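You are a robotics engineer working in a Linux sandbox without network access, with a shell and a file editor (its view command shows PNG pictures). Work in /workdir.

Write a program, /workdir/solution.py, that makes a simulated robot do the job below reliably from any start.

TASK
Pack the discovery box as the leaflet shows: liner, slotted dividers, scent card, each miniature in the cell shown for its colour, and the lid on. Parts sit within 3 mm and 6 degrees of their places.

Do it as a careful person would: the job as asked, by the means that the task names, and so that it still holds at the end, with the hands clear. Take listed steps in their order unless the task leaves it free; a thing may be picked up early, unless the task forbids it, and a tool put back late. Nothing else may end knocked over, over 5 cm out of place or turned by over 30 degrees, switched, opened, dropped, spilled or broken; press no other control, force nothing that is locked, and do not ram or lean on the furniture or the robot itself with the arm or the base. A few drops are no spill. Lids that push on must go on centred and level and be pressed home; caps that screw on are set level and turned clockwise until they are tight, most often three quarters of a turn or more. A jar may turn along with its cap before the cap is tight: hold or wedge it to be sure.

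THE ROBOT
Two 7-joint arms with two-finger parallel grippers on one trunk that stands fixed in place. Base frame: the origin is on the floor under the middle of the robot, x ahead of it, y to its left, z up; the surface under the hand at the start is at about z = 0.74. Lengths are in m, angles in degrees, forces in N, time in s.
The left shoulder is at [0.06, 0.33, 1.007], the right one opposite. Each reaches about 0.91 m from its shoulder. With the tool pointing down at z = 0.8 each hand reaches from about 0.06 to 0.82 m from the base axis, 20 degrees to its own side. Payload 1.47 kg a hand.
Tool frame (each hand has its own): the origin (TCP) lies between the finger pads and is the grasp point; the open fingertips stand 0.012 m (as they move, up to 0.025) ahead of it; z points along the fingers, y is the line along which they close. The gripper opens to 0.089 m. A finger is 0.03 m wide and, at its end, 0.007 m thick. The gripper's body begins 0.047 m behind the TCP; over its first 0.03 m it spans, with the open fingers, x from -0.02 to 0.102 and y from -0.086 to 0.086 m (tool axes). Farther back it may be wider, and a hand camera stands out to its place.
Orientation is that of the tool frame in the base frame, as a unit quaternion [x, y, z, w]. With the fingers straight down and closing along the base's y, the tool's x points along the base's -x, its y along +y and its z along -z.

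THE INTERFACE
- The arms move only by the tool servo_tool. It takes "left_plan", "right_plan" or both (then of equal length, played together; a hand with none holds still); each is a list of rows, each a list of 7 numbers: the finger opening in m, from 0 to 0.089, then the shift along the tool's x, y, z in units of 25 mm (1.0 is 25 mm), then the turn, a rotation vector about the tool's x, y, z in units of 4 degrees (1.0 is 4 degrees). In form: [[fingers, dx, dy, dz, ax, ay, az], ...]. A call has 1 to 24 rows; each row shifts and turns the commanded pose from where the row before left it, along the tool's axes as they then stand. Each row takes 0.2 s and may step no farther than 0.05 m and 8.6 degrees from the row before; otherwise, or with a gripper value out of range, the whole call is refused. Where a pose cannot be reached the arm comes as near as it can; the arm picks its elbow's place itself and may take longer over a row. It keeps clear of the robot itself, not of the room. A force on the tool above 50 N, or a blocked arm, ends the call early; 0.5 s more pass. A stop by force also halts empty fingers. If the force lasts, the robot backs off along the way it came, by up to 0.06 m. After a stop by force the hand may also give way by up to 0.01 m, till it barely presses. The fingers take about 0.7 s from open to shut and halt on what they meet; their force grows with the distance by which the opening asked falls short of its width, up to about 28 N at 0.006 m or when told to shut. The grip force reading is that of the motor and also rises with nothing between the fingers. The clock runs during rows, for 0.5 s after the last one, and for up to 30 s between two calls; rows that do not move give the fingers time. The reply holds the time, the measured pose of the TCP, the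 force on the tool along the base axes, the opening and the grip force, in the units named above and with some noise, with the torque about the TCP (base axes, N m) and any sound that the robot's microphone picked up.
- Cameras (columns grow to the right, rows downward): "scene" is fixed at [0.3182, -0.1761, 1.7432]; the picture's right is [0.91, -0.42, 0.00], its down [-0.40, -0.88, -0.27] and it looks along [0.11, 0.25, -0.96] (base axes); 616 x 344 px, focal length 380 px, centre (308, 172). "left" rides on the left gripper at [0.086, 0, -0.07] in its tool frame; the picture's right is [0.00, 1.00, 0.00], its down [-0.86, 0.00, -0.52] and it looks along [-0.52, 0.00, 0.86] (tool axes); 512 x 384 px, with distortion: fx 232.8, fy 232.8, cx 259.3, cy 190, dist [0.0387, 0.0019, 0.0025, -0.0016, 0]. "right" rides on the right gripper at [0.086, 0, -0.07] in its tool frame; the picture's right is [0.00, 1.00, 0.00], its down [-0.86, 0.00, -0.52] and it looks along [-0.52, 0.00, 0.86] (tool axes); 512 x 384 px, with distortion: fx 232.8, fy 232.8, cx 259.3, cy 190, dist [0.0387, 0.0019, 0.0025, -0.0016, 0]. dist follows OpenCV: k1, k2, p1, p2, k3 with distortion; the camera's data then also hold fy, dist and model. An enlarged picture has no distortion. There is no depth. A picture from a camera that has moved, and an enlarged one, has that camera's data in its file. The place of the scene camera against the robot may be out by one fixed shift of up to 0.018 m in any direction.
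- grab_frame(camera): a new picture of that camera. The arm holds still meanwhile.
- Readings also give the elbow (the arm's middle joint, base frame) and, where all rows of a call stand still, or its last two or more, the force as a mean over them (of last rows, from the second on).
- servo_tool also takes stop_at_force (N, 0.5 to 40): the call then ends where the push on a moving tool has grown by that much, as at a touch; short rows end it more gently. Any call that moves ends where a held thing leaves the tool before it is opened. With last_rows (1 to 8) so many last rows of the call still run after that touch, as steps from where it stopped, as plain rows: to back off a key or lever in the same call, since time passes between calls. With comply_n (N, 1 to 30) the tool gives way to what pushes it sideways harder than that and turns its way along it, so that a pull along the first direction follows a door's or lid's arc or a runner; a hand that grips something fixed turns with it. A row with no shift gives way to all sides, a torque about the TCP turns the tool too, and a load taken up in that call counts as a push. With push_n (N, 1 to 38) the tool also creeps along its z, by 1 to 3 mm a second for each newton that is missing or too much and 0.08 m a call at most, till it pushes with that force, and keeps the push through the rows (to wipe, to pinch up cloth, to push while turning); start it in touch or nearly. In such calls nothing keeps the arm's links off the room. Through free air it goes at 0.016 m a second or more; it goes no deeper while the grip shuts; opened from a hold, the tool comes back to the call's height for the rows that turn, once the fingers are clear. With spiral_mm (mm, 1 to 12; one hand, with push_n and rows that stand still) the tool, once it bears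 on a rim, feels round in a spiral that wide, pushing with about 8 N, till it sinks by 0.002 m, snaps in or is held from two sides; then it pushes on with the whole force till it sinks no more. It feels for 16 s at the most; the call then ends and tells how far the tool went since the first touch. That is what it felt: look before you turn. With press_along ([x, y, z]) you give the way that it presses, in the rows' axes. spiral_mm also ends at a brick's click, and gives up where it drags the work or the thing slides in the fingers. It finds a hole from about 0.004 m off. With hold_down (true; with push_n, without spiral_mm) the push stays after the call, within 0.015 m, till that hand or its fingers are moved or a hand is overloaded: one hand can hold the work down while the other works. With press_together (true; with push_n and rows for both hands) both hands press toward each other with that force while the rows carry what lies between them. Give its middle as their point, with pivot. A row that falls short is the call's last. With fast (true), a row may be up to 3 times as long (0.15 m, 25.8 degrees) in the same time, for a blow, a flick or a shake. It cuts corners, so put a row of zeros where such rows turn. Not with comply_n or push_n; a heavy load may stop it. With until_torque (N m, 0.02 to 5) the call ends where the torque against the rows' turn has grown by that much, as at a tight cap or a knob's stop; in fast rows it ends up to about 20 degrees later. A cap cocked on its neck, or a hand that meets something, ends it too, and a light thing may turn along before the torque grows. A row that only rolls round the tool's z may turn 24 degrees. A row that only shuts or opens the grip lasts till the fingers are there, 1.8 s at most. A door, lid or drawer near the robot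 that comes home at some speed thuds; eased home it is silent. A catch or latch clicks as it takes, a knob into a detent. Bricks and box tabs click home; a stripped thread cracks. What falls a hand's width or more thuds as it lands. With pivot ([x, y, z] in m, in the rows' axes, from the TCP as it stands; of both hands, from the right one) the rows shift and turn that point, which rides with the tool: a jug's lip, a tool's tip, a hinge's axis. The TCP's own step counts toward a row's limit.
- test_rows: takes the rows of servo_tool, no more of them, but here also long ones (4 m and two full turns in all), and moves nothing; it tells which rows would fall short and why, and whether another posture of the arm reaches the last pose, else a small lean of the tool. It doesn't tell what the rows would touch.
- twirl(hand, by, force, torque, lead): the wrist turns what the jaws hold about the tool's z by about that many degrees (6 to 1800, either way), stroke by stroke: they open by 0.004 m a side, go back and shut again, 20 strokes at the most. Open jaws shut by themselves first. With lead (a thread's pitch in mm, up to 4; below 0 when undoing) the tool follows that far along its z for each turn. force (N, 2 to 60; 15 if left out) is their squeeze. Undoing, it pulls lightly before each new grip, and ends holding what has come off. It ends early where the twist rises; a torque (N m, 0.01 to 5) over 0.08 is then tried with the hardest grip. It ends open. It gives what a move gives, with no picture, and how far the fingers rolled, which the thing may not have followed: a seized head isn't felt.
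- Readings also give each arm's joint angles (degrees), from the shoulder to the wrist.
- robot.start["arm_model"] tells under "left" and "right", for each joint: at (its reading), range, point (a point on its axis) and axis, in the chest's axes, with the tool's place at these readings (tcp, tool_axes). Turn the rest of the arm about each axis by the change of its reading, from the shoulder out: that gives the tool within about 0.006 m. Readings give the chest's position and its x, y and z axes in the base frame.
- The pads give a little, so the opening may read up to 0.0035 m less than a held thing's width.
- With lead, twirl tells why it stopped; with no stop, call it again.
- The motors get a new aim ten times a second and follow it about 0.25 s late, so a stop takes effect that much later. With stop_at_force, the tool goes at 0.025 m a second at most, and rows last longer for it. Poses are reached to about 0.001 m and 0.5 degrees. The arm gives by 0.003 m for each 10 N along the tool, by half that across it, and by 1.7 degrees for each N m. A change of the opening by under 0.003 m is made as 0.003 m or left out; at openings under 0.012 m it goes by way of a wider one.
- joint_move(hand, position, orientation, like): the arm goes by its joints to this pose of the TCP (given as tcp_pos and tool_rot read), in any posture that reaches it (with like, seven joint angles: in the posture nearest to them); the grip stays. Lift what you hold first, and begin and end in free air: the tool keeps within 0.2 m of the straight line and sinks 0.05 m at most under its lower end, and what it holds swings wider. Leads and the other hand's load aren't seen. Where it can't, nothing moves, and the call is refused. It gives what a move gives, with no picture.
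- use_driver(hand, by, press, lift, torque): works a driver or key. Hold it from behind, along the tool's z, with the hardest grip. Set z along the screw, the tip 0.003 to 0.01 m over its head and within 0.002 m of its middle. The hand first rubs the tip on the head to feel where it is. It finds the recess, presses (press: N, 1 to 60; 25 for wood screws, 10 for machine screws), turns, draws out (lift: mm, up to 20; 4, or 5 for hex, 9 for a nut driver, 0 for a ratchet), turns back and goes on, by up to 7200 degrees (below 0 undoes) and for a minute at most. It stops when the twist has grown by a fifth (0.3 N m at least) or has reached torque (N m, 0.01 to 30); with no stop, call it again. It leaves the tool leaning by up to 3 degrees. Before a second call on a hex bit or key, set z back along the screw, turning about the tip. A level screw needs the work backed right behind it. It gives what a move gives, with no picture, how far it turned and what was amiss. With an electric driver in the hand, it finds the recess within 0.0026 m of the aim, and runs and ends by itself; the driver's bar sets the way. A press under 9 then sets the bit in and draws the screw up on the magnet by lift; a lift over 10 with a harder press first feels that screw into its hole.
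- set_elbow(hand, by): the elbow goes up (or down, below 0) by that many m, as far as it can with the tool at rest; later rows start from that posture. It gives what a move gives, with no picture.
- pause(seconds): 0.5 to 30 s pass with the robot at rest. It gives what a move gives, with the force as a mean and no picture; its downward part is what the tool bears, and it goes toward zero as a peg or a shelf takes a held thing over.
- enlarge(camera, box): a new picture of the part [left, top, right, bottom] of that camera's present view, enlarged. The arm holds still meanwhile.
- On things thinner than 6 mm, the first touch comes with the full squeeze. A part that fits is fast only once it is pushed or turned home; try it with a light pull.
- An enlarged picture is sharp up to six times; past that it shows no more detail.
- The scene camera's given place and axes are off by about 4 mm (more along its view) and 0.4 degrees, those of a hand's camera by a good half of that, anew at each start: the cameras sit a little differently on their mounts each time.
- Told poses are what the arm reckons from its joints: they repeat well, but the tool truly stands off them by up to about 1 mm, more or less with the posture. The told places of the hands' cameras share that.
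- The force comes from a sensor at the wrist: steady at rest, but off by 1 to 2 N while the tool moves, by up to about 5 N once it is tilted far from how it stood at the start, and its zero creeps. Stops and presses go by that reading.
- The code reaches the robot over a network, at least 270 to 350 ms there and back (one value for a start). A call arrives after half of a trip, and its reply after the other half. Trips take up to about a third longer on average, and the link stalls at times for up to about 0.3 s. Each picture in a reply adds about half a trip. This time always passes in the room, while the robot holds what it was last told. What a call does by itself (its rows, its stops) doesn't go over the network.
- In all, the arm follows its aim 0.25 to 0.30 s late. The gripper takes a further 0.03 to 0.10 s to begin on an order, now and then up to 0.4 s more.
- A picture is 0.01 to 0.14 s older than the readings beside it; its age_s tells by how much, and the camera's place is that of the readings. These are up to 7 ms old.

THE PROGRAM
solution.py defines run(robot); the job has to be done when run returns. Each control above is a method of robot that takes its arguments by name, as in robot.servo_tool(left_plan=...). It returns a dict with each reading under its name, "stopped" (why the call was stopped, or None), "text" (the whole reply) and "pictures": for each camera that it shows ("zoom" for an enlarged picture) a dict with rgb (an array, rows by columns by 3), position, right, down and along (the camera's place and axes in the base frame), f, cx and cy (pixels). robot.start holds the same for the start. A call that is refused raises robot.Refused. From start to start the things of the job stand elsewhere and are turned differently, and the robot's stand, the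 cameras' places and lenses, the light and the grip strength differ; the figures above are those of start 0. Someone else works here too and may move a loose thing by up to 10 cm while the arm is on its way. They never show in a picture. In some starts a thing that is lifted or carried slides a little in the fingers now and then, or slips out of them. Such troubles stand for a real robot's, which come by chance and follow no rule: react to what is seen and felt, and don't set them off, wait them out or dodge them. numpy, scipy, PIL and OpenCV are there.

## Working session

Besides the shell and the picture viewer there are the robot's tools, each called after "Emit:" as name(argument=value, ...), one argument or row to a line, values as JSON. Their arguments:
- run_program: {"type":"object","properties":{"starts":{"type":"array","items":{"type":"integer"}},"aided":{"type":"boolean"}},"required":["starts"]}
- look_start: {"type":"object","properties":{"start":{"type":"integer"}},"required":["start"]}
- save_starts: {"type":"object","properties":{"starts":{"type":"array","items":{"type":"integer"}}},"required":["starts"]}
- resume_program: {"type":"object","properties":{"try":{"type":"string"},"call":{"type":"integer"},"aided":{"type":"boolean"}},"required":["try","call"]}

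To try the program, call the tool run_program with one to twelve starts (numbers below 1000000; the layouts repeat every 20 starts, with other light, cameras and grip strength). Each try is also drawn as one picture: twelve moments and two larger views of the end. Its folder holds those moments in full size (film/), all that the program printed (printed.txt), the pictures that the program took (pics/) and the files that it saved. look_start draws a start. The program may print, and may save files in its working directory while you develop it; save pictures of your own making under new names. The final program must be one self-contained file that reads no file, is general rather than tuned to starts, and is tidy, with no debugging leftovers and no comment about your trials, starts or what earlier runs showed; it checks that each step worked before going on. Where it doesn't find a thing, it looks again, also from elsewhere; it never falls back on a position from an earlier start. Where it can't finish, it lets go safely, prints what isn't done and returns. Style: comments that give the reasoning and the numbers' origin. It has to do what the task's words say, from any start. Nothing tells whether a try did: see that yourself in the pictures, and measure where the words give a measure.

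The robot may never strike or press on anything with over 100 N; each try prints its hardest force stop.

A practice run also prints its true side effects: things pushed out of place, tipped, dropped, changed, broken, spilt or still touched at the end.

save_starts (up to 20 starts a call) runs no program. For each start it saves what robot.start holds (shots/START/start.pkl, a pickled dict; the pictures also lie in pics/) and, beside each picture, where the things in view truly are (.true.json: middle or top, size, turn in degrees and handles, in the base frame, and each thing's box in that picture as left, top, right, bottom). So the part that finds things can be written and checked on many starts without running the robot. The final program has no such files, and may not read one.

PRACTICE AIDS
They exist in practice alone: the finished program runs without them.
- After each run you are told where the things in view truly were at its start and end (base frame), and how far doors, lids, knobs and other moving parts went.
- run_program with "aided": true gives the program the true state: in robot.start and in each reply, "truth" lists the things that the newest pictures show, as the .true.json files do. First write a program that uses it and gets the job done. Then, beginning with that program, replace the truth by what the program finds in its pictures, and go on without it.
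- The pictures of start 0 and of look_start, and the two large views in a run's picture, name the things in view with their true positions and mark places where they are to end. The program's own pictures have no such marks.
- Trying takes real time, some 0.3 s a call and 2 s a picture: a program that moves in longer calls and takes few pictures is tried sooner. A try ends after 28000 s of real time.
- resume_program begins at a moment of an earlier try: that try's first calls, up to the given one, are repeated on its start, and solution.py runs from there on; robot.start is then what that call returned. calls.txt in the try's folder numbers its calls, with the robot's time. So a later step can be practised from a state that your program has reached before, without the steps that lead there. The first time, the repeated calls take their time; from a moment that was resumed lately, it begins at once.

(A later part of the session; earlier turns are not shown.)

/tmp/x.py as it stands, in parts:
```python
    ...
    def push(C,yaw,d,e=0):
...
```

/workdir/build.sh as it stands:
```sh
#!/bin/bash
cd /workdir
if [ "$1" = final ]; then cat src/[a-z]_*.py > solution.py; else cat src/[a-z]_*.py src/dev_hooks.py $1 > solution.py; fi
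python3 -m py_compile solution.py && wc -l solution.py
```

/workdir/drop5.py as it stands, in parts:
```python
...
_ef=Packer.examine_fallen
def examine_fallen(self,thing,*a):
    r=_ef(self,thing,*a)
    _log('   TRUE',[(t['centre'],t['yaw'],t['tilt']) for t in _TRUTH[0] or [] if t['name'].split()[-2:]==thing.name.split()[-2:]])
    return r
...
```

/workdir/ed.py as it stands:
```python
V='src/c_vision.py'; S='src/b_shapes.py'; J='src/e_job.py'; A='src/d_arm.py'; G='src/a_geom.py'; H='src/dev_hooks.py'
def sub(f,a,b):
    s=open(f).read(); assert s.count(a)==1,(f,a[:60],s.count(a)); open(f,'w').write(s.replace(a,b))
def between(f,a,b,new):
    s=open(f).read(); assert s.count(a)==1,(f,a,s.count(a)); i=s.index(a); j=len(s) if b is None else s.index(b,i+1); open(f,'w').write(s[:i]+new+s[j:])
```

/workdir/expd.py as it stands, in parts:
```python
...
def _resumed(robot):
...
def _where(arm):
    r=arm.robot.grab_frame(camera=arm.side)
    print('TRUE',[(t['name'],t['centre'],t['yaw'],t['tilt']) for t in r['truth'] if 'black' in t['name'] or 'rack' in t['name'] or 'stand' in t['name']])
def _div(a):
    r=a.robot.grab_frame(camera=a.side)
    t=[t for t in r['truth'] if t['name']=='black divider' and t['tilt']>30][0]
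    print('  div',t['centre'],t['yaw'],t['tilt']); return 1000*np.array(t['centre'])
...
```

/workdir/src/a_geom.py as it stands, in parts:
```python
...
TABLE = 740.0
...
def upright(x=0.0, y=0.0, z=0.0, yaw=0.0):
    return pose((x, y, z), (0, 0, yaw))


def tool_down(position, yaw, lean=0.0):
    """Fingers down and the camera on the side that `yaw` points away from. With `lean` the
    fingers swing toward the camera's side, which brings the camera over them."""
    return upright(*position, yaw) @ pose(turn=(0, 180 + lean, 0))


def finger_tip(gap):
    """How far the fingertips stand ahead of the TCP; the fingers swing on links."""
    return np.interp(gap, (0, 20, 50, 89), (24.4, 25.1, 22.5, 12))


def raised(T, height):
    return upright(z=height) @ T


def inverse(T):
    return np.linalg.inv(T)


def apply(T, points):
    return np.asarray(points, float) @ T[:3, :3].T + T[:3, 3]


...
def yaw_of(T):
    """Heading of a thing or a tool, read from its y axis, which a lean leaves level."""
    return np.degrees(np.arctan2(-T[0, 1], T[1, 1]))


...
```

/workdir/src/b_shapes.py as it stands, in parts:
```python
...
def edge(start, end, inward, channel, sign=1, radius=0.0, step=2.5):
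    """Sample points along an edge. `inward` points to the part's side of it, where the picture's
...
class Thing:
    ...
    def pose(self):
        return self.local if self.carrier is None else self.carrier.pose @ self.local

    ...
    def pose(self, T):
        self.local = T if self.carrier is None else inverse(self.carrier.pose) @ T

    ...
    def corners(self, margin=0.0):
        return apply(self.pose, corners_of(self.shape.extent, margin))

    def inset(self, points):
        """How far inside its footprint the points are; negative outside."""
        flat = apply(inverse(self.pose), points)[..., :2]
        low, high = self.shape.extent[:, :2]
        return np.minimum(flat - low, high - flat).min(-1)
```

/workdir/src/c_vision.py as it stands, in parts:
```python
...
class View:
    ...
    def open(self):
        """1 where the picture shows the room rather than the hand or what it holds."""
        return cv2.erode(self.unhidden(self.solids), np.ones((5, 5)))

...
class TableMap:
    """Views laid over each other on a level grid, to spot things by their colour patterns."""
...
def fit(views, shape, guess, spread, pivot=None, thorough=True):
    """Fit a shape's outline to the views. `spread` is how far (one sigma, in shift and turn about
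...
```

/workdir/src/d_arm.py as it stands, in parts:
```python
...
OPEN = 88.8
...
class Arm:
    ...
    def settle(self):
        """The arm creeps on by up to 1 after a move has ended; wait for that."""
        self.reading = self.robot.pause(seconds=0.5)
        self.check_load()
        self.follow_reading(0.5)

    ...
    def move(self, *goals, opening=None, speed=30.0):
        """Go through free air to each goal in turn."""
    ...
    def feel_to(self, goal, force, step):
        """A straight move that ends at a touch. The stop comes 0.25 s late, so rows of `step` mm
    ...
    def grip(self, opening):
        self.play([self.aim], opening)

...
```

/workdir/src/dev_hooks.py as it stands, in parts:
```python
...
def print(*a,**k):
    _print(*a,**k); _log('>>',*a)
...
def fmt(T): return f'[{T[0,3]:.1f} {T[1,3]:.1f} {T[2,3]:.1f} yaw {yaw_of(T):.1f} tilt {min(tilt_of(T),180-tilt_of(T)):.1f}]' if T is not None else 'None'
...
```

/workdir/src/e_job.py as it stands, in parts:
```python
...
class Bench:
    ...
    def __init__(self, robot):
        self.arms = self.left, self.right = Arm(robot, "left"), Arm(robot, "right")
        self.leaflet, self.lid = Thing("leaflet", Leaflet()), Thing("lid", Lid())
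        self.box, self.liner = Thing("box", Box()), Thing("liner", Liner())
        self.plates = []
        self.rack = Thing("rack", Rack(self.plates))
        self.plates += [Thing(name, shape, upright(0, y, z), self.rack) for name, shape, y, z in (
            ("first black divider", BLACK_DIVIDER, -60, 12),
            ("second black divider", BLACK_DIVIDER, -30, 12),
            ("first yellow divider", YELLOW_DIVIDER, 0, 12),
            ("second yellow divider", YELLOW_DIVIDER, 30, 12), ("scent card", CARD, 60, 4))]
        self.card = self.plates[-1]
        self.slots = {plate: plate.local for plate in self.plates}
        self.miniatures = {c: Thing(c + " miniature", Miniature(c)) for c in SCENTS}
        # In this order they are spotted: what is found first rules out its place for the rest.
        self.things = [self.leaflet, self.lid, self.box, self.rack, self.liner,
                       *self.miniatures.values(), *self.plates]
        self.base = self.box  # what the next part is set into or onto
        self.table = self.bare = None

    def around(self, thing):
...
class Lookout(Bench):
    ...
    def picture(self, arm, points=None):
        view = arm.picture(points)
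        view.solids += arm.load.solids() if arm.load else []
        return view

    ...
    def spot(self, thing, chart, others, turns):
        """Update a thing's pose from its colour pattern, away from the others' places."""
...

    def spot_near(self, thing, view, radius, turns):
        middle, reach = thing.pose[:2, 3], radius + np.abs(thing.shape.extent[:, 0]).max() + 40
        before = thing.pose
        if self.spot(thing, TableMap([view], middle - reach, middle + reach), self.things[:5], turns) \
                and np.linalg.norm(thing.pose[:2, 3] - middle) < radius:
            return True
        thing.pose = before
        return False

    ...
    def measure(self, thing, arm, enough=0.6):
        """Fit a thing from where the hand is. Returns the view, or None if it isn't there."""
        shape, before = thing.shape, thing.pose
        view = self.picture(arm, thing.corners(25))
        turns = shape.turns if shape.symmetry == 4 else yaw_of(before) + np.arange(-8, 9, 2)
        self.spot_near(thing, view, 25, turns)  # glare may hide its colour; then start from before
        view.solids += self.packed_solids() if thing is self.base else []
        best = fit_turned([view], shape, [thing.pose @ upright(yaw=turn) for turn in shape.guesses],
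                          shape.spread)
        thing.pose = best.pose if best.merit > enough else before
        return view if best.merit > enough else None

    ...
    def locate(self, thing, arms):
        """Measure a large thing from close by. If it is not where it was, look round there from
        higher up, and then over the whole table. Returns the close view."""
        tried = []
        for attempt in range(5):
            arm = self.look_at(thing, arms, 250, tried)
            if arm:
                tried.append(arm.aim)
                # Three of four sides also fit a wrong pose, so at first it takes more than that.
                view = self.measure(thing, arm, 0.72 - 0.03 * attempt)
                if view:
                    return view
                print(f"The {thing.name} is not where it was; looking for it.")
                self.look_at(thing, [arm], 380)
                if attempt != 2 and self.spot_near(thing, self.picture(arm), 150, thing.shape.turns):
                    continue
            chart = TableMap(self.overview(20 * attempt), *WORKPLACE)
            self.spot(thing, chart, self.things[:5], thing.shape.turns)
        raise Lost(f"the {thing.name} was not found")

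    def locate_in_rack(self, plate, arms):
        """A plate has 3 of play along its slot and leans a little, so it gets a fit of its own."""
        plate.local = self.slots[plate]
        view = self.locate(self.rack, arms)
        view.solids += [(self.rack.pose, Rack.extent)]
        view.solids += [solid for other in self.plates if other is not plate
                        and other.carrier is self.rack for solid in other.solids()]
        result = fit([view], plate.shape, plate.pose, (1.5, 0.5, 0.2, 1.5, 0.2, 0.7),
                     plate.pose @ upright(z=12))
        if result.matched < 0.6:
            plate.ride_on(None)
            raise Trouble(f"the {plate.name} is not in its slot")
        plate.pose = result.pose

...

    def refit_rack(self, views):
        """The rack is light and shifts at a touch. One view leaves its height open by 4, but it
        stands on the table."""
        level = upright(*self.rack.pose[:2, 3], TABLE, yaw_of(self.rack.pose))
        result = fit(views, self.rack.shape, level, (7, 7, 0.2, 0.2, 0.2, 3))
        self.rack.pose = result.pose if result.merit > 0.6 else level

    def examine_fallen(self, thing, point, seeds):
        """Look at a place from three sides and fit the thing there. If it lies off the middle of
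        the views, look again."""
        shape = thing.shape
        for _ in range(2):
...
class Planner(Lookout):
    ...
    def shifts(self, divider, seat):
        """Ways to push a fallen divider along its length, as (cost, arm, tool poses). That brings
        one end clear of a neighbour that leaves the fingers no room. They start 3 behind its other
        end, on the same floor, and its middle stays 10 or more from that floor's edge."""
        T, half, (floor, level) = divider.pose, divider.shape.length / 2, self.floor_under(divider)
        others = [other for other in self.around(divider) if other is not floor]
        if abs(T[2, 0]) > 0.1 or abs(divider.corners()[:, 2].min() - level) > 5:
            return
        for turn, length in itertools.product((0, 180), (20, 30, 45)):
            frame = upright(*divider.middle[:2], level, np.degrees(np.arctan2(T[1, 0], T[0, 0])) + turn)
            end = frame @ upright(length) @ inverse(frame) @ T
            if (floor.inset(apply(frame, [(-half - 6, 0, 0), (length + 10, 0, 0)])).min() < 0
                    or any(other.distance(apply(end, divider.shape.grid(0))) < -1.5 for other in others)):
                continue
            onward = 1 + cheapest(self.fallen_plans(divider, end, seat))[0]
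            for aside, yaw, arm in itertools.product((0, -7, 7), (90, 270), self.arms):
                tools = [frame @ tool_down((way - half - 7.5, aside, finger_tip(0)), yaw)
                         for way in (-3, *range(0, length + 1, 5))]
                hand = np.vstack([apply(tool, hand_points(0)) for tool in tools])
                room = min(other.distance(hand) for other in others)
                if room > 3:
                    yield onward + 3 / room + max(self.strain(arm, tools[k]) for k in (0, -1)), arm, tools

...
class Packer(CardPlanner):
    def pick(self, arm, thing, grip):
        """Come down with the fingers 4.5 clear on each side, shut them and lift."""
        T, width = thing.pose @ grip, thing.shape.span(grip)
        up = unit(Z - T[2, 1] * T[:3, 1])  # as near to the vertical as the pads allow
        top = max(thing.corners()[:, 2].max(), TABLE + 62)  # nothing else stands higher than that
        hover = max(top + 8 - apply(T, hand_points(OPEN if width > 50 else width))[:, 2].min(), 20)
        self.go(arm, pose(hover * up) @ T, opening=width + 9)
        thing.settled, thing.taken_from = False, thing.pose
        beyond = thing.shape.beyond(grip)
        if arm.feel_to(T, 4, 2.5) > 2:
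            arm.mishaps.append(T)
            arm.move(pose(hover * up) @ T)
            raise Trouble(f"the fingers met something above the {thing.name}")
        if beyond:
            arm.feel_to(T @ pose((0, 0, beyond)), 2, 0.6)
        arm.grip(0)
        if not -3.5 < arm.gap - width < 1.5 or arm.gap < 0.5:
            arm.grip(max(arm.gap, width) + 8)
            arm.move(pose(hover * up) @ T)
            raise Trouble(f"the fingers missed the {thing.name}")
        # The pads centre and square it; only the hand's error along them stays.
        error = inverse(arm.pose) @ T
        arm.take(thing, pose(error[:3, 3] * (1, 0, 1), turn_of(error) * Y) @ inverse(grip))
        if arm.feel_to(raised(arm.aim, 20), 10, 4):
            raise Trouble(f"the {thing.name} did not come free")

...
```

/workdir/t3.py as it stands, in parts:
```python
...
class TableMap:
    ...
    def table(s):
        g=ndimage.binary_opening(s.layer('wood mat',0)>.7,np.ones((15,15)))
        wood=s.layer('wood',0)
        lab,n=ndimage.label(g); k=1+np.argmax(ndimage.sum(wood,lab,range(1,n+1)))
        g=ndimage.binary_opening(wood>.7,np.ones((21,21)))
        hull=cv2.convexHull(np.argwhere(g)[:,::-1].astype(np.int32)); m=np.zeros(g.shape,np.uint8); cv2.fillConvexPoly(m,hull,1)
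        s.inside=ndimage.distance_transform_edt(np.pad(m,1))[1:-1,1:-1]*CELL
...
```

```bash
cd /workdir; cp -r src old/src_052; cat > p1.py <<'E'
from ed import *
sub(J,'''    def spot_near(self, thing, view, radius, turns):
        middle, reach = thing.pose[:2, 3], radius + np.abs(thing.shape.extent[:, 0]).max() + 40
        before = thing.pose
        if self.spot(thing, TableMap([view], middle - reach, middle + reach), self.things[:5], turns) \\
''','''    def spot_near(self, thing, views, radius, turns):
        middle, reach = thing.pose[:2, 3], radius + np.abs(thing.shape.extent[:, 0]).max() + 40
        before = thing.pose
        if self.spot(thing, TableMap(views, middle - reach, middle + reach), self.things[:5], turns) \\
''')
sub(J,"self.spot_near(thing, view, 25, turns)","self.spot_near(thing, [view], 25, turns)")
sub(J,"self.spot_near(thing, self.picture(arm), 150,","self.spot_near(thing, [self.picture(arm)], 150,")
between(J,"    def refit_rack(","    def examine_fallen",'''    def refit_rack(self, views):
        """The rack is light and goes along with a push. One view leaves its height open by 4, but
        it stands on the table."""
        rack, spread = self.rack, (7, 7, 0.2, 0.2, 0.2, 3)
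        level = upright(*rack.pose[:2, 3], TABLE, yaw_of(rack.pose))
        best = fit(views, rack.shape, level, spread)
        if best.matched < 0.65 and self.spot_near(rack, views, 70, yaw_of(level) + np.arange(-28, 29, 4)):
            best = max(best, fit(views, rack.shape, rack.pose, spread), key=lambda result: result.merit)
        rack.pose = best.pose if best.matched > 0.6 else level

''')
sub(J,'''        view = self.locate(self.rack, arms)
''','''        view = self.locate(self.rack, arms)
        self.rack_place = self.rack.middle
''')
sub(J,"        self.table = self.bare = None\n","        self.table = self.bare = self.rack_place = None\n")
sub(J,'''        end, on the same floor, and its middle stays 10 or more from that floor's edge."""''','''        end, on the same floor, and its middle stays 10 or more from that floor's edge. Caught in
        a slot it takes the rack along, which has to stay within 50 of its place."""''')
sub(J,'''        if abs(T[2, 0]) > 0.1 or abs(divider.corners()[:, 2].min() - level) > 5:
''','''        if abs(T[2, 0]) > 0.1 or abs(T[2, 2]) > 0.9 or abs(divider.corners()[:, 2].min() - level) > 5:
''')
sub(J,'''            end = frame @ upright(length) @ inverse(frame) @ T
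            if (floor.inset(apply(frame, [(-half - 6, 0, 0), (length + 10, 0, 0)])).min() < 0
''','''            push = length * frame[:3, 0]
            end = pose(push) @ T
            if (floor.inset(apply(frame, [(-half - 6, 0, 0), (length + 10, 0, 0)])).min() < 0
                    or (floor is self.rack and np.linalg.norm(floor.middle + push - self.rack_place) > 48)
''')
sub(J,'''            arm.grip(max(arm.gap, width) + 8)
''','''            arm.mishaps.append(T)
            arm.grip(max(arm.gap, width) + 8)
''')
E
python3 p1.py; grep -n "mishaps" src/*.py | cut -c1-140; sed -n '/^class Thing/,$p' src/b_shapes.py
```

```text
src/d_arm.py:39:        self.mishaps = []  # tool poses that it did not get to
src/e_job.py:66:        mishaps = sum(is_near(T, old, 25, 20) for old in arm.mishaps)
src/e_job.py:68:                + max(18 - room, 0) / 2 + 6 * mishaps)
src/e_job.py:97:            arm.mishaps.append(goal)
src/e_job.py:99:            arm.mishaps.pop()
src/e_job.py:771:            arm.mishaps.append(T)
src/e_job.py:778:            arm.mishaps.append(T)
src/e_job.py:805:        taker.mishaps.append(T)
src/e_job.py:814:        taker.mishaps.pop()
src/e_job.py:866:            arm.mishaps.append(tools[0])
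src/e_job.py:879:            arm.mishaps.append(poses[1])
class Thing:
    """A part whose pose is kept relative to what carries it: the table (None), another part or
    an arm."""

    def __init__(self, name, shape, T=None, carrier=None):
        self.name, self.shape, self.local, self.carrier = name, shape, T, carrier
        self.settled = True  # it stands on the table as far as is known
        self.taken_from = None

    @property
    def known(self):
        return self.local is not None and getattr(self.carrier, "known", True)

    @property
    def pose(self):
        return self.local if self.carrier is None else self.carrier.pose @ self.local

    @pose.setter
    def pose(self, T):
        self.local = T if self.carrier is None else inverse(self.carrier.pose) @ T

    def ride_on(self, carrier):
        T = self.pose
        self.carrier = carrier
        self.pose = T

    def solids(self):
        return [(self.pose, solid) for solid in self.shape.solids]

    def distance(self, points, blocks=None):
        """How near the nearest of the points comes to its bulk or other blocks; negative inside."""
        local = apply(inverse(self.pose), points)
        return min(np.maximum(low - local, local - high).max(-1).min()
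                   for low, high in blocks or self.shape.bulk)

    @property
    def middle(self):
        return apply(self.pose, self.shape.extent.mean(0))

    def corners(self, margin=0.0):
        return apply(self.pose, corners_of(self.shape.extent, margin))

    def inset(self, points):
        """How far inside its footprint the points are; negative outside."""
        flat = apply(inverse(self.pose), points)[..., :2]
        low, high = self.shape.extent[:, :2]
        return np.minimum(flat - low, high - flat).min(-1)
```

```bash
cd /workdir; ./build.sh drop5.py
```

```text
2680 solution.py
```

Emit:
run_program(
  starts=[1005,910,1002],
  aided=true,
)

```text
start 1005: the program ran to its end; ended at 1475 s after 466 calls; force stops 0; side effects: none; picture: runs/053_start1005/film.png
truly, at the start (base frame, m): discovery box middle [0.58, 0.019, 0.757], turned 0.0 degrees; grooved liner middle [0.629, 0.227, 0.761], turned 48.0 degrees; black divider middle [0.364, 0.312, 0.77], turned -99.0 degrees; yellow divider middle [0.424, 0.302, 0.77], turned -99.0 degrees; black divider middle [0.394, 0.307, 0.77], turned -99.0 degrees; yellow divider middle [0.453, 0.298, 0.77], turned -99.0 degrees; scent card middle [0.483, 0.293, 0.773], turned -99.0 degrees; red miniature middle [0.643, -0.112, 0.768], turned 61.0 degrees; orange miniature middle [0.575, -0.302, 0.768], turned 151.0 degrees; yellow miniature middle [0.374, 0.0, 0.768], turned 83.0 degrees; green miniature middle [0.708, 0.087, 0.768], turned -135.0 degrees; teal miniature middle [0.509, -0.202, 0.768], turned 170.0 degrees; blue miniature middle [0.567, -0.359, 0.768], turned 44.0 degrees; purple miniature middle [0.503, 0.146, 0.77], turned -46.0 degrees; pink miniature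 middle [0.388, -0.062, 0.768], turned 5.0 degrees; white miniature middle [0.484, -0.03, 0.77], turned 8.0 degrees
truly, at the end (base frame, m): discovery box middle [0.58, 0.019, 0.757], turned 0.0 degrees; grooved liner middle [0.58, 0.018, 0.766], turned 0.0 degrees; black divider middle [0.581, 0.032, 0.764], turned 179.0 degrees; yellow divider middle [0.597, 0.015, 0.764], turned -90.0 degrees; black divider middle [0.58, -0.001, 0.764], turned -1.0 degrees; yellow divider middle [0.564, 0.016, 0.764], turned 90.0 degrees; scent card middle [0.468, 0.287, 0.773], turned -100.0 degrees; red miniature middle [0.643, -0.112, 0.768], turned 61.0 degrees; orange miniature middle [0.575, -0.302, 0.768], turned 151.0 degrees; yellow miniature middle [0.374, 0.0, 0.768], turned 83.0 degrees; green miniature middle [0.708, 0.087, 0.768], turned -135.0 degrees; teal miniature middle [0.509, -0.202, 0.768], turned 170.0 degrees; blue miniature middle [0.567, -0.359, 0.768], turned 44.0 degrees; purple miniature middle [0.503, 0.146, 0.77], turned -46.0 degrees; pink miniature middle [0.388, -0.062, 0.768], turned 5.0 degrees; white miniature middle [0.495, 0.019, 0.77], turned 11.0 degrees
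Trouble: the first black divider slipped out of the fingers.
Trouble: the second black divider slipped out of the fingers.
Trouble: the second black divider slipped out of the fingers.
Trouble: the first yellow divider slipped out of the fingers.
Trouble: the fingers met something above the first yellow divider.
Trouble: the fingers missed the first yellow divider.
Trouble: the fingers missed the first yellow divider.
Trouble: the fingers met something above the first yellow divider.
Trouble: the second yellow divider slipped out of the fingers.
Trouble: the other hand has no room to take the second yellow divider.
Not done: end of practice. Not packed: scent card, red miniature, orange miniature, yellow miniature, green miniature, teal miniature, blue miniature, purple miniature, pink miniature, white miniature, lid.

start 910: the program ran to its end; ended at 1187 s after 380 calls; force stops 0; side effects: none; picture: runs/053_start910/film.png
truly, at the start (base frame, m): discovery box middle [0.512, -0.085, 0.757], turned 175.0 degrees; grooved liner middle [0.647, 0.151, 0.76], turned -83.0 degrees; black divider middle [0.408, 0.115, 0.77], turned -76.0 degrees; yellow divider middle [0.467, 0.129, 0.77], turned -76.0 degrees; black divider middle [0.437, 0.122, 0.77], turned -76.0 degrees; yellow divider middle [0.496, 0.136, 0.77], turned -76.0 degrees; scent card middle [0.525, 0.143, 0.773], turned -76.0 degrees; red miniature middle [0.671, -0.259, 0.768], turned -121.0 degrees; orange miniature middle [0.826, -0.417, 0.768], turned -124.0 degrees; yellow miniature middle [0.659, -0.035, 0.77], turned -72.0 degrees; green miniature middle [0.417, -0.219, 0.768], turned 129.0 degrees; teal miniature middle [0.495, -0.219, 0.768], turned 113.0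 degrees; blue miniature middle [0.77, -0.14, 0.768], turned -170.0 degrees; purple miniature middle [0.643, -0.489, 0.768], turned 138.0 degrees; pink miniature middle [0.709, -0.151, 0.769], turned -108.0 degrees; white miniature middle [0.774, -0.333, 0.768], turned 170.0 degrees
truly, at the end (base frame, m): discovery box middle [0.512, -0.085, 0.757], turned 175.0 degrees; grooved liner middle [0.512, -0.085, 0.766], turned -5.0 degrees; black divider middle [0.513, -0.071, 0.764], turned -5.0 degrees; yellow divider middle [0.528, -0.089, 0.764], turned -95.0 degrees; black divider middle [0.51, -0.104, 0.764], turned 175.0 degrees; yellow divider middle [0.495, -0.086, 0.764], turned 85.0 degrees; scent card middle [0.528, 0.142, 0.773], turned -77.0 degrees; red miniature middle [0.671, -0.259, 0.768], turned -121.0 degrees; orange miniature middle [0.826, -0.417, 0.768], turned -124.0 degrees; yellow miniature middle [0.659, -0.035, 0.77], turned -72.0 degrees; green miniature middle [0.417, -0.219, 0.768], turned 129.0 degrees; teal miniature middle [0.495, -0.219, 0.768], turned 113.0 degrees; blue miniature middle [0.77, -0.14, 0.768], turned -170.0 degrees; purple miniature middle [0.643, -0.489, 0.768], turned 138.0 degrees; pink miniature middle [0.709, -0.151, 0.769], turned -108.0 degrees; white miniature middle [0.774, -0.333, 0.768], turned 170.0 degrees
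Trouble: the first black divider slipped out of the fingers.
Trouble: the second black divider slipped out of the fingers.
Trouble: the first yellow divider slipped out of the fingers.
Trouble: the first yellow divider slipped out of the fingers.
Trouble: the second yellow divider slipped out of the fingers.
Not done: end of practice. Not packed: scent card, red miniature, orange miniature, yellow miniature, green miniature, teal miniature, blue miniature, purple miniature, pink miniature, white miniature, lid.

start 1002: the program ran to its end; ended at 1250 s after 343 calls; force stops 0; side effects: none; picture: runs/053_start1002/film.png
truly, at the start (base frame, m): discovery box middle [0.672, 0.069, 0.757], turned -47.0 degrees; grooved liner middle [0.681, 0.295, 0.76], turned 178.0 degrees; black divider middle [0.387, 0.3, 0.77], turned -94.0 degrees; yellow divider middle [0.447, 0.297, 0.77], turned -94.0 degrees; black divider middle [0.417, 0.299, 0.77], turned -94.0 degrees; yellow divider middle [0.477, 0.295, 0.77], turned -94.0 degrees; scent card middle [0.507, 0.293, 0.773], turned -94.0 degrees; red miniature middle [0.881, -0.165, 0.768], turned -71.0 degrees; orange miniature middle [0.403, -0.234, 0.768], turned -30.0 degrees; yellow miniature middle [0.462, -0.003, 0.768], turned -49.0 degrees; green miniature middle [0.678, -0.338, 0.768], turned 115.0 degrees; teal miniature middle [0.456, -0.142, 0.768], turned -1.0 degrees; blue miniature middle [0.576, -0.358, 0.768], turned 50.0 degrees; purple miniature middle [0.648, -0.136, 0.768], turned -104.0 degrees; pink miniature middle [0.403, -0.122, 0.768], turned -165.0 degrees; white miniature middle [0.563, -0.265, 0.768], turned -18.0 degrees
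truly, at the end (base frame, m): discovery box middle [0.672, 0.07, 0.757], turned -47.0 degrees; grooved liner middle [0.673, 0.07, 0.766], turned 133.0 degrees; black divider middle [0.438, 0.309, 0.763], turned -100.0 degrees; yellow divider middle [0.487, 0.296, 0.77], turned -100.0 degrees; black divider middle [0.457, 0.302, 0.77], turned -100.0 degrees; yellow divider middle [0.516, 0.291, 0.77], turned -100.0 degrees; scent card middle [0.546, 0.286, 0.773], turned -100.0 degrees; red miniature middle [0.881, -0.165, 0.768], turned -71.0 degrees; orange miniature middle [0.403, -0.234, 0.768], turned -30.0 degrees; yellow miniature middle [0.462, -0.003, 0.768], turned -49.0 degrees; green miniature middle [0.678, -0.338, 0.768], turned 115.0 degrees; teal miniature middle [0.456, -0.142, 0.768], turned -1.0 degrees; blue miniature middle [0.576, -0.358, 0.768], turned 50.0 degrees; purple miniature middle [0.648, -0.136, 0.768], turned -104.0 degrees; pink miniature middle [0.403, -0.122, 0.768], turned -165.0 degrees; white miniature middle [0.563, -0.265, 0.768], turned -18.0 degrees
Trouble: the first black divider slipped out of the fingers.
Trouble: the fingers met something above the first black divider.
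Trouble: the fingers met something above the first black divider.
Trouble: the fingers missed the first black divider.
Trouble: the first black divider gives no grip that suits its seat.
Trouble: the first black divider gives no grip that suits its seat.
Trouble: the fingers missed the first black divider.
Trouble: the fingers missed the first black divider.
Not done: the first black divider could not be packed. Not packed: first black divider, second black divider, first yellow divider, second yellow divider, scent card, red miniature, orange miniature, yellow miniature, green miniature, teal miniature, blue miniature, purple miniature, pink miniature, white miniature, lid.
```

```bash
cd /workdir; for s in 1002 1005; do echo == $s; sed -n '/^DROP/,$p' runs/053_start$s/log.txt | grep "^DROP\|^>>\|TRUE\|shifts\|^shove\|plan " | cut -c1-150 | sed 's/place None.*//; s/ c[0-9]* .*//; s/tool \[[^]]*tilt/tilt/; s/0\.\([0-9][0-9][0-9]\)/\1/g'; done
```

```text
== 1002
DROP first black divider
>> Trouble: the first black divider slipped out of the fingers.
   TRUE [([406, 0.3, 776], -94.0, 42), ([418, 298, 0.77], -94.0, 4)]
   shifts 0 best inf direct 7.6 in rack [-0.81, -41.13, 34.71] tilt 42
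   plan left span 2 tilt 41.8] effort 7.4 
>> Trouble: the fingers met something above the first black divider.
   TRUE [([406, 0.3, 776], -94.0, 42), ([418, 298, 0.77], -94.0, 4)]
   shifts 0 best inf direct 7.1 in rack [-0.71, -40.22, 36.83] tilt 41
   plan left span 2 tilt 41.3] effort 6.9 
>> Trouble: the fingers met something above the first black divider.
   TRUE [([406, 0.3, 776], -94.0, 42), ([418, 298, 0.77], -94.0, 4)]
   shifts 8 best 9.3 direct 8.6 in rack [-0.85, -41.68, 36.31] tilt 42
   plan left span 2 tilt 41.5] effort 8.4 
>> Trouble: the fingers missed the first black divider.
   TRUE [([0.4, 302, 0.77], -95.0, 61), ([417, 0.3, 0.77], -95.0, 4)]
   shifts 24 best 6.4 direct 12.8 in rack [-2.75, -44.77, 24.0] tilt 79
shove first black divider left 
   TRUE [([405, 0.26, 0.77], -83.0, 61), ([422, 264, 0.77], -83.0, 4)]
   shifts 12 best 7.6 direct 17.3 in rack [2.61, -46.19, 28.06] tilt 61
shove first black divider left 
   TRUE [([408, 305, 0.77], -96.0, 61), ([424, 301, 0.77], -96.0, 4)]
   shifts 24 best 6.7 direct 15.6 in rack [-1.95, -46.07, 28.09] tilt 62
shove first black divider left 
   TRUE [([414, 0.26, 0.77], -82.0, 61), ([0.43, 264, 0.77], -82.0, 4)]
   shifts 12 best 7.5 direct 17.5 in rack [2.31, -46.1, 27.82] tilt 61
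shove first black divider left 
   TRUE [([417, 305, 0.77], -94.0, 61), ([433, 301, 0.77], -94.0, 4)]
   shifts 20 best 6.3 direct 17.1 in rack [-2.3, -46.08, 28.05] tilt 61
shove first black divider left 
>> Trouble: the first black divider gives no grip that suits its seat.
   TRUE [([421, 0.26, 0.77], -82.0, 61), ([438, 265, 0.77], -82.0, 4)]
   shifts 12 best 7.5 direct 16.6 in rack [2.14, -45.96, 27.89] tilt 62
shove first black divider left 
   TRUE [([425, 307, 0.77], -96.0, 61), ([441, 303, 0.77], -96.0, 4)]
   shifts 20 best 6.4 direct 19.9 in rack [-2.26, -46.23, 27.67] tilt 61
shove first black divider left 
   TRUE [([429, 262, 0.77], -83.0, 61), ([445, 266, 0.77], -83.0, 4)]
   shifts 12 best 7.6 direct 16.8 in rack [2.23, -45.83, 27.66] tilt 62
shove first black divider left 
   TRUE [([434, 307, 0.77], -98.0, 61), ([0.45, 303, 0.77], -98.0, 4)]
   shifts 12 best 9.7 direct 17.2 in rack [-2.21, -45.92, 27.82] tilt 61
shove first black divider left 
   TRUE [([437, 277, 0.77], -90.0, 61), ([453, 0.28, 0.77], -90.0, 4)]
   shifts 12 best 7.9 direct 14.2 in rack [2.2, -46.46, 28.68] tilt 61
shove first black divider left 
>> Trouble: the first black divider gives no grip that suits its seat.
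   TRUE [([447, 322, 0.77], -104.0, 61), ([462, 316, 0.77], -104.0, 4)]
   shifts 12 best 7.0 direct 16.3 in rack [-2.33, -45.98, 27.93] tilt 62
shove first black divider left 
   TRUE [([444, 277, 0.77], -91.0, 61), ([461, 279, 0.77], -91.0, 4)]
   shifts 8 best 11.3 direct 16.7 in rack [2.37, -45.92, 27.76] tilt 62
shove first black divider left 
   TRUE [([0.45, 306, 0.77], -99.0, 61), ([466, 301, 0.77], -99.0, 4)]
   shifts 0 best inf direct 13.2 in rack [-1.99, -46.34, 28.6] tilt 61
   plan left span 36 tilt 26.4] effort 10.2 
>> Trouble: the fingers missed the first black divider.
   TRUE [([439, 309, 763], -100.0, 90), ([457, 302, 0.77], -100.0, 0)]
   shifts 24 best 9.1 direct 7.9 in rack [-4.2, -49.67, 22.23] tilt 90
   plan left span 36 tilt 0.1] effort 4.9 
>> Trouble: the fingers missed the first black divider.
>> Not done: the first black divider could not be packed. Not packed: first black divider, second black divider, first yellow divider, second yellow d
== 1005
DROP first black divider
>> Trouble: the first black divider slipped out of the fingers.
   TRUE [([377, 303, 771], -99.0, 62), ([395, 307, 0.77], -99.0, 4)]
   shifts 12 best 6.1 direct 12.3 in rack [6.49, -46.52, 30.19] tilt 62
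shove first black divider left 
   TRUE [([371, 0.26, 763], -95.0, 90), ([393, 296, 0.77], -95.0, 0)]
   shifts 0 best inf direct 4.0 in rack [38.07, -49.41, 21.88] tilt 90
   plan left span 36 tilt 24.8] effort 1.0 
   plan left span 2 tilt 0.8] effort 0.3 
DROP second black divider
>> Trouble: the second black divider slipped out of the fingers.
   TRUE [([0.58, 032, 764], 180.0, 0), ([393, 296, 763], -88.0, 90)]
   shifts 60 best 4.7 direct 10.4 in rack [0.66, -30.63, 21.87] tilt 90
shove second black divider left 
   TRUE [([0.58, 032, 764], 180.0, 0), ([393, 251, 763], -88.0, 90)]
   shifts 0 best inf direct 3.5 in rack [45.41, -26.1, 21.35] tilt 90
   plan left span 36 tilt 25.0] effort 0.5 
>> Trouble: the second black divider slipped out of the fingers.
   TRUE [([0.58, 032, 764], 180.0, 0), ([394, 251, 763], -88.0, 90)]
   shifts 0 best inf direct 3.4 in rack [45.18, -25.96, 21.62] tilt 90
   plan left span 36 tilt 25.2] effort 0.4 
   plan left span 2 tilt 1.2] effort 0.3 
DROP first yellow divider
>> Trouble: the first yellow divider slipped out of the fingers.
   TRUE [([442, 296, 776], -95.0, 43), ([454, 291, 0.77], -95.0, 4)]
   shifts 0 best inf direct 7.4 in rack [-3.64, 18.44, 35.7] tilt 43
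   plan left span 2 tilt 43.4] effort 7.3 
>> Trouble: the fingers met something above the first yellow divider.
   TRUE [([447, 295, 771], -94.0, 61), ([463, 291, 0.77], -94.0, 4)]
   shifts 24 best 5.0 direct 13.9 in rack [-3.94, 13.05, 29.6] tilt 58
shove first yellow divider left 
   TRUE [([443, 0.25, 0.77], -95.0, 61), ([0.46, 251, 0.77], -95.0, 4)]
   shifts 12 best 7.1 direct 12.3 in rack [2.93, 13.83, 28.58] tilt 62
shove first yellow divider left 
   TRUE [([445, 294, 0.77], -93.0, 61), ([461, 291, 0.77], -93.0, 4)]
   shifts 24 best 5.5 direct 12.9 in rack [-1.69, 15.15, 22.76] tilt 81
shove first yellow divider left 
   TRUE [([0.44, 249, 0.77], -96.0, 61), ([457, 0.25, 0.77], -96.0, 4)]
   shifts 12 best 7.1 direct 16.8 in rack [3.23, 12.92, 28.69] tilt 58
shove first yellow divider left 
   TRUE [([443, 293, 0.77], -94.0, 61), ([459, 0.29, 0.77], -94.0, 4)]
   shifts 0 best inf direct 5.7 in rack [-40.7, 11.55, 29.06] tilt 60
   plan left span 36 tilt 27.0] effort 2.7 
>> Trouble: the fingers missed the first yellow divider.
   TRUE [([431, 292, 763], -98.0, 90), ([454, 0.29, 0.77], -94.0, 0)]
   shifts 0 best inf direct 5.0 in rack [-38.39, 0.14, 23.0] tilt 90
   plan left span 36 tilt 0.1] effort 2.0 
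>> Trouble: the fingers missed the first yellow divider.
   TRUE [([413, 295, 763], -98.0, 90), ([439, 292, 0.77], -99.0, 4)]
   shifts 0 best inf direct 4.2 in rack [-39.97, -17.73, 23.0] tilt 90
   plan left span 36 tilt 0.0] effort 1.2 
>> Trouble: the fingers met something above the first yellow divider.
   TRUE [([413, 295, 763], -98.0, 90), ([437, 292, 0.77], -99.0, 0)]
   shifts 48 best 4.9 direct 16.4 in rack [1.12, 4.45, 21.97] tilt 90
shove first yellow divider left 
   TRUE [([411, 247, 763], -91.0, 90), ([438, 292, 0.77], -99.0, 0)]
   shifts 0 best inf direct 3.2 in rack [48.92, 9.9, 22.36] tilt 90
   plan left span 36 tilt 31.3] effort 0.2 
   plan left span 2 tilt 1.5] effort 0.2 
DROP second yellow divider
>> Trouble: the second yellow divider slipped out of the fingers.
   TRUE [([596, 015, 764], -90.0, 0), ([419, 302, 763], -94.0, 90)]
   shifts 36 best 5.1 direct 10.8 in rack [-6.52, 8.8, 22.65] tilt 90
shove second yellow divider left 
   TRUE [([596, 015, 764], -90.0, 0), ([422, 345, 763], -93.0, 90)]
   shifts 0 best inf direct 4.3 in rack [-48.42, 3.29, 22.47] tilt 90
   plan left span 36 tilt 24.8] effort 1.3 
>> Trouble: the other hand has no room to take the second yellow divider.
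>> Not done: end of practice. Not packed: scent card, red miniature, orange miniature, yellow miniature, green miniature, teal miniature, blue miniatu
```

```bash
cd /workdir; grep -n "^shove\|^pick\|DROP\|Rack m" runs/053_start1002/log.txt | cut -c1-150 | head -16; sed -n '/^def tool_down/,/^def /p;/^def finger_tip/,/^def \|^class /p' src/*.py; grep -v "base64\|^.\{300\}" expd.py | head -40; grep -n "feel\|plan " runs/053_start1002/log.txt | tail -12 | cut -c1-170
```

```text
38:pick left liner  c51 j=[34, 52, -57, 70, 42, 80, 12] [705.9 309.8 913.0 yaw -150.2 tilt 0.2]
52:   fit008 Rack m=1.00 n=477 [447.9 297.1 740.7 yaw -93.6 tilt 0.5] d=[2.94, -0.0, -0.25, 0.51, 0.03, -1.62] 
55:pick left first black divider  c76 j=[30, -6, -25, 134, -3, 52, 7] [477.5 296.4 904.3 yaw 179.7 tilt 0.2]
58:DROP first black divider
62:   fit010 Rack m=0.77 n=371 [447.8 296.8 741.7 yaw -93.6 tilt 0.4] d=[0.24, -0.08, 1.66, -0.42, 0.02, -0.02] 
67:pick left first black divider  c94 j=[52, -28, -45, 151, -25, 52, -93] [389.2 287.8 883.7 yaw 60.2 tilt 0.1]
72:   fit012 Rack m=0.70 n=399 [447.4 297.0 740.0 yaw -93.6 tilt 0.6] d=[-0.11, -0.42, -0.03, 0.57, -0.03, 0.04] 
77:pick left first black divider  c106 j=[56, -24, -49, 144, -22, 54, -7] [419.3 292.9 901.4 yaw 150.2 tilt 0.3]
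82:   fit014 Rack m=0.72 n=394 [448.5 296.6 740.1 yaw -93.8 tilt 0.4] d=[0.3, 1.15, 0.08, -0.23, -0.3, -0.16] 
87:pick left first black divider  c117 j=[41, -20, -36, 145, -15, 53, 46] [418.9 307.8 902.2 yaw -149.7 tilt 0.1]
92:   fit016 Rack m=0.74 n=426 [447.1 298.2 740.7 yaw -94.6 tilt 0.5] d=[-1.54, -1.46, 0.72, 0.5, 0.15, -0.86] 
96:shove first black divider left  c130 j=[59, -25, -51, 144, -24, 55, -5] [419.9 293.9 901.3 yaw 150.0 tilt 0.2]
101:   fit018 Rack m=0.43 n=399 [448.2 297.1 741.3 yaw -83.7 tilt 0.5] d=[1.07, 1.14, 1.27, 0.25, -0.46, 10.92] 
103:   fit019 Rack m=0.80 n=399 [451.4 267.9 741.7 yaw -83.1 tilt 0.1] d=[-2.79, -0.39, 0.75, 0.12, -0.05, -0.54] 
107:shove first black divider left  c145 j=[36, -20, -26, 149, -11, 50, 108] [398.9 274.4 891.3 yaw -90.2 tilt 0.4]
112:   fit021 Rack m=0.45 n=370 [452.9 282.9 740.8 yaw -97.7 tilt 0.3] d=[-14.66, 3.31, 0.79, 0.27, -0.03, -14.54] 
def tool_down(position, yaw, lean=0.0):
    """Fingers down and the camera on the side that `yaw` points away from. With `lean` the
    fingers swing toward the camera's side, which brings the camera over them."""
    return upright(*position, yaw) @ pose(turn=(0, 180 + lean, 0))


def finger_tip(gap):
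def finger_tip(gap):
    """How far the fingertips stand ahead of the TCP; the fingers swing on links."""
    return np.interp(gap, (0, 20, 50, 89), (24.4, 25.1, 22.5, 12))


def raised(T, height):


# ======================= experiment scaffolding

def _resumed(robot):
    for s in ('left','right'): old['pictures'][s]['rgb']=np.full((384,512,3),(180,153,115),np.uint8)
    now=robot.start
    spy=_Spy(robot); spy.start=old
    P=Packer(spy)
    for a in P.arms: a.reading=now; a.aim=a.pose
    return P,spy
def _where(arm):
    r=arm.robot.grab_frame(camera=arm.side)
    print('TRUE',[(t['name'],t['centre'],t['yaw'],t['tilt']) for t in r['truth'] if 'black' in t['name'] or 'rack' in t['name'] or 'stand' in t['name']])
def _div(a):
    r=a.robot.grab_frame(camera=a.side)
    t=[t for t in r['truth'] if t['name']=='black divider' and t['tilt']>30][0]
    print('  div',t['centre'],t['yaw'],t['tilt']); return 1000*np.array(t['centre'])
def run(robot):
    P,spy=_resumed(robot); a=P.left; a.opening=0
    d=apply(upright(yaw=-100),X)
    for mode,way in (('pos1.5',1),('push3',-1),('push6',1),('pos3',-1)):
        p=_div(a)
        T=tool_down(p+(finger_tip(0)+1)*Z,170)
        a.move(raised(T,60),opening=0)
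        a.feel_to(raised(T,6),3,4); a.settle(); f0=a.force
        r=a.feel_to(raised(T,-4),2,0.8); start=a.aim
        if mode[:3]=='pos':
            start=raised(start,-float(mode[3:]))
            print(a.play([pose(way*d*s)@start for s in (0,0,*np.arange(0,26,5))]))
        else:
            print(a.play([pose(way*d*s)@start for s in (0,0,0,0,*np.arange(0,26,5))],push_n=float(mode[4:])))
        print(mode,r,a.force-f0,fmt(a.pose))
        a.aim=a.pose
        a.move(raised(a.aim,80))
    _where(a)
195:   feel l 851>796 short=0.0 err=[-0.1, -0.3, 0.1] dF=[-0.1, 0.4, 0.2] dQ=[-0.05, -0.0, 0.01] gap=0.0 c275
196:   feel l 796>781 short=4.8 err=[-0.1, -0.5, 4.8] dF=[-0.1, 0.1, 0.4] dQ=[-0.01, -0.0, -0.0] gap=0.0 c277
207:   feel l 851>796 short=0.0 err=[0.1, 0.0, 0.3] dF=[0.1, 0.1, 0.1] dQ=[-0.02, -0.01, -0.01] gap=0.0 c291
208:   feel l 797>781 short=5.0 err=[-0.4, 0.0, 5.0] dF=[-0.2, 0.0, 0.3] dQ=[-0.0, 0.03, -0.0] gap=0.0 c293
218:   feel l 851>796 short=0.0 err=[-0.9, 0.5, 0.1] dF=[0.0, 0.2, -0.1] dQ=[-0.03, 0.0, 0.01] gap=0.0 c307
219:   feel l 797>781 short=5.0 err=[-0.7, 0.4, 5.0] dF=[-0.2, 0.4, -0.1] dQ=[-0.04, 0.02, 0.01] gap=0.0 c309
226:   plan left span 36 tool [439.1 259.5 793.2 yaw 80.8 tilt 26.4] effort 10.2 place None 0s
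228:   feel l 841>793 short=0.3 err=[-0.2, 1.2, 0.2] dF=[-0.1, -0.2, 0.8] dQ=[-0.05, 0.0, 0.0] gap=45.6 c324
229:   feel l 793>784 short=10.1 err=[-2.3, -2.8, 9.4] dF=[0.1, -0.1, -0.4] dQ=[0.03, -0.02, -0.01] gap=45.6 c325
237:   plan left span 36 tool [435.5 287.6 788.7 yaw 80.1 tilt 0.1] effort 4.9 place None 0s
239:   feel l 834>789 short=0.0 err=[0.2, 0.4, 0.0] dF=[0.0, 0.0, 0.3] dQ=[0.01, -0.01, 0.0] gap=44.8 c338
240:   feel l 789>785 short=0.8 err=[0.2, 0.3, 0.8] dF=[-0.2, 0.0, 0.2] dQ=[0.01, -0.01, 0.01] gap=44.8 c339
```

```bash
cd /workdir; python3 - <<'E'
s=open('expd.py').read()
i=s.index('def run(robot):')
open('expq_base.py','w').write(s[:i])
open('expq.py','w').write(s[:i]+'''
def run(robot):
    P,spy=_resumed(robot); a=P.left; a.opening=OPEN
    _where(a)
    p=_div(a); n=apply(upright(yaw=-5),X)
    T=tool_down(p-2*n+(finger_tip(0)+4)*Z,85)
    a.move(raised(T,60),opening=0)
    a.feel_to(raised(T,6),3,4); a.settle(); f0=a.force
    for F in (2,5,10,15,22):
        r=a.feel_to(raised(T,-14),F,0.7); a.settle()
        print(F,round(r,1),(a.force-f0).round(1),fmt(a.pose))
        if r<3: break
        a.move(raised(a.aim,(a.force-f0)[2]*0.3)) if (a.force-f0)[2]>3 else None
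    a.aim=a.pose; a.move(raised(a.aim,80))
    _where(a)
''')
E
./build.sh expq.py
```

```text
2682 solution.py
```

Emit:
resume_program(
  try="053_start1002",
  call=130,
  aided=true,
)

```text
start 1002: the program ran to its end; ended at 454 s after 20 calls; force stops 0; side effects: none; picture: runs/054_start1002/film.png
truly, at the start (base frame, m): discovery box middle [0.672, 0.069, 0.757], turned -47.0 degrees; grooved liner middle [0.681, 0.295, 0.76], turned 178.0 degrees; black divider middle [0.387, 0.3, 0.77], turned -94.0 degrees; yellow divider middle [0.447, 0.297, 0.77], turned -94.0 degrees; black divider middle [0.417, 0.299, 0.77], turned -94.0 degrees; yellow divider middle [0.477, 0.295, 0.77], turned -94.0 degrees; scent card middle [0.507, 0.293, 0.773], turned -94.0 degrees; red miniature middle [0.881, -0.165, 0.768], turned -71.0 degrees; orange miniature middle [0.403, -0.234, 0.768], turned -30.0 degrees; yellow miniature middle [0.462, -0.003, 0.768], turned -49.0 degrees; green miniature middle [0.678, -0.338, 0.768], turned 115.0 degrees; teal miniature middle [0.456, -0.142, 0.768], turned -1.0 degrees; blue miniature middle [0.576, -0.358, 0.768], turned 50.0 degrees; purple miniature middle [0.648, -0.136, 0.768], turned -104.0 degrees; pink miniature middle [0.403, -0.122, 0.768], turned -165.0 degrees; white miniature middle [0.563, -0.265, 0.768], turned -18.0 degrees
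truly, at the end (base frame, m): discovery box middle [0.672, 0.07, 0.757], turned -47.0 degrees; grooved liner middle [0.673, 0.07, 0.766], turned 133.0 degrees; black divider middle [0.4, 0.302, 0.77], turned -95.0 degrees; yellow divider middle [0.446, 0.298, 0.77], turned -95.0 degrees; black divider middle [0.417, 0.3, 0.77], turned -95.0 degrees; yellow divider middle [0.476, 0.295, 0.77], turned -95.0 degrees; scent card middle [0.505, 0.293, 0.773], turned -95.0 degrees; red miniature middle [0.881, -0.165, 0.768], turned -71.0 degrees; orange miniature middle [0.403, -0.234, 0.768], turned -30.0 degrees; yellow miniature middle [0.462, -0.003, 0.768], turned -49.0 degrees; green miniature middle [0.678, -0.338, 0.768], turned 115.0 degrees; teal miniature middle [0.456, -0.142, 0.768], turned -1.0 degrees; blue miniature middle [0.576, -0.358, 0.768], turned 50.0 degrees; purple miniature middle [0.648, -0.136, 0.768], turned -104.0 degrees; pink miniature middle [0.403, -0.122, 0.768], turned -165.0 degrees; white miniature middle [0.563, -0.265, 0.768], turned -18.0 degrees
TRUE [('black divider', [0.4, 0.302, 0.77], -95.0, 61), ('black divider', [0.417, 0.3, 0.77], -95.0, 4)]
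  div [0.4, 0.302, 0.77] -95.0 61
2 11.9 [-0.3  0.4  0.5] [398.5 302.2 796.3 yaw 85.0 tilt 0.1]
5 11.8 [-0.9  0.3  1.3] [398.6 302.2 796.2 yaw 85.0 tilt 0.1]
10 11.5 [-1.8  0.5  3.6] [398.7 302.1 795.9 yaw 85.0 tilt 0.1]
15 11.5 [-1.   0.5  3.6] [398.9 302.0 795.9 yaw 85.0 tilt 0.1]
22 11.0 [-1.5  0.7  4.2] [398.5 301.5 795.5 yaw 85.0 tilt 0.1]
TRUE [('black divider', [0.4, 0.302, 0.77], -95.0, 61), ('black divider', [0.417, 0.3, 0.77], -95.0, 4)]
```

```bash
cd /workdir; cat expq_base.py > expq.py; cat >> expq.py <<'E'

def run(robot):
    P,spy=_resumed(robot); a=P.left; a.opening=OPEN
    p=_div(a); n=apply(upright(yaw=-5),X); p[2]=TABLE+22
    T=tool_down(p+finger_tip(45)*Z,85)
    a.move(raised(T,60),opening=45)
    print(a.feel_to(raised(T,6),4,4)); a.settle()
    print(a.feel_to(raised(T,-4),2,0.7),fmt(a.pose))
    a.grip(0); print('gap',a.gap,fmt(a.pose),a.force)
    _where(a)
    a.grip(50); _where(a)
    a.move(raised(a.aim,80))
    _where(a)
E
./build.sh expq.py
```

```text
2680 solution.py
```

Emit:
resume_program(
  try="053_start1002",
  call=130,
  aided=true,
)

```text
start 1002: the program ran to its end; ended at 441 s after 11 calls; force stops 0; side effects: none; picture: runs/055_start1002/film.png
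truly, at the start (base frame, m): discovery box middle [0.672, 0.069, 0.757], turned -47.0 degrees; grooved liner middle [0.681, 0.295, 0.76], turned 178.0 degrees; black divider middle [0.387, 0.3, 0.77], turned -94.0 degrees; yellow divider middle [0.447, 0.297, 0.77], turned -94.0 degrees; black divider middle [0.417, 0.299, 0.77], turned -94.0 degrees; yellow divider middle [0.477, 0.295, 0.77], turned -94.0 degrees; scent card middle [0.507, 0.293, 0.773], turned -94.0 degrees; red miniature middle [0.881, -0.165, 0.768], turned -71.0 degrees; orange miniature middle [0.403, -0.234, 0.768], turned -30.0 degrees; yellow miniature middle [0.462, -0.003, 0.768], turned -49.0 degrees; green miniature middle [0.678, -0.338, 0.768], turned 115.0 degrees; teal miniature middle [0.456, -0.142, 0.768], turned -1.0 degrees; blue miniature middle [0.576, -0.358, 0.768], turned 50.0 degrees; purple miniature middle [0.648, -0.136, 0.768], turned -104.0 degrees; pink miniature middle [0.403, -0.122, 0.768], turned -165.0 degrees; white miniature middle [0.563, -0.265, 0.768], turned -18.0 degrees
truly, at the end (base frame, m): discovery box middle [0.672, 0.07, 0.757], turned -47.0 degrees; grooved liner middle [0.673, 0.07, 0.766], turned 133.0 degrees; black divider middle [0.394, 0.304, 0.763], turned -96.0 degrees; yellow divider middle [0.443, 0.298, 0.77], turned -96.0 degrees; black divider middle [0.413, 0.301, 0.77], turned -96.0 degrees; yellow divider middle [0.473, 0.295, 0.77], turned -96.0 degrees; scent card middle [0.503, 0.293, 0.773], turned -96.0 degrees; red miniature middle [0.881, -0.165, 0.768], turned -71.0 degrees; orange miniature middle [0.403, -0.234, 0.768], turned -30.0 degrees; yellow miniature middle [0.462, -0.003, 0.768], turned -49.0 degrees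; green miniature middle [0.678, -0.338, 0.768], turned 115.0 degrees; teal miniature middle [0.456, -0.142, 0.768], turned -1.0 degrees; blue miniature middle [0.576, -0.358, 0.768], turned 50.0 degrees; purple miniature middle [0.648, -0.136, 0.768], turned -104.0 degrees; pink miniature middle [0.403, -0.122, 0.768], turned -165.0 degrees; white miniature middle [0.563, -0.265, 0.768], turned -18.0 degrees
  div [0.4, 0.302, 0.77] -95.0 61
0.0
4.765855834484781 [400.5 301.7 785.7 yaw 84.9 tilt 0.2]
gap 26.0 [402.7 301.8 789.6 yaw 85.1 tilt 0.2] [ 0.9  0.6 11.2]
TRUE [('black divider', [0.4, 0.302, 0.775], -95.0, 45), ('black divider', [0.415, 0.3, 0.773], -95.0, 2)]
TRUE [('black divider', [0.396, 0.303, 0.77], -96.0, 63), ('black divider', [0.413, 0.301, 0.77], -96.0, 5)]
TRUE [('black divider', [0.394, 0.304, 0.763], -96.0, 90), ('black divider', [0.413, 0.301, 0.77], -96.0, 3)]
```

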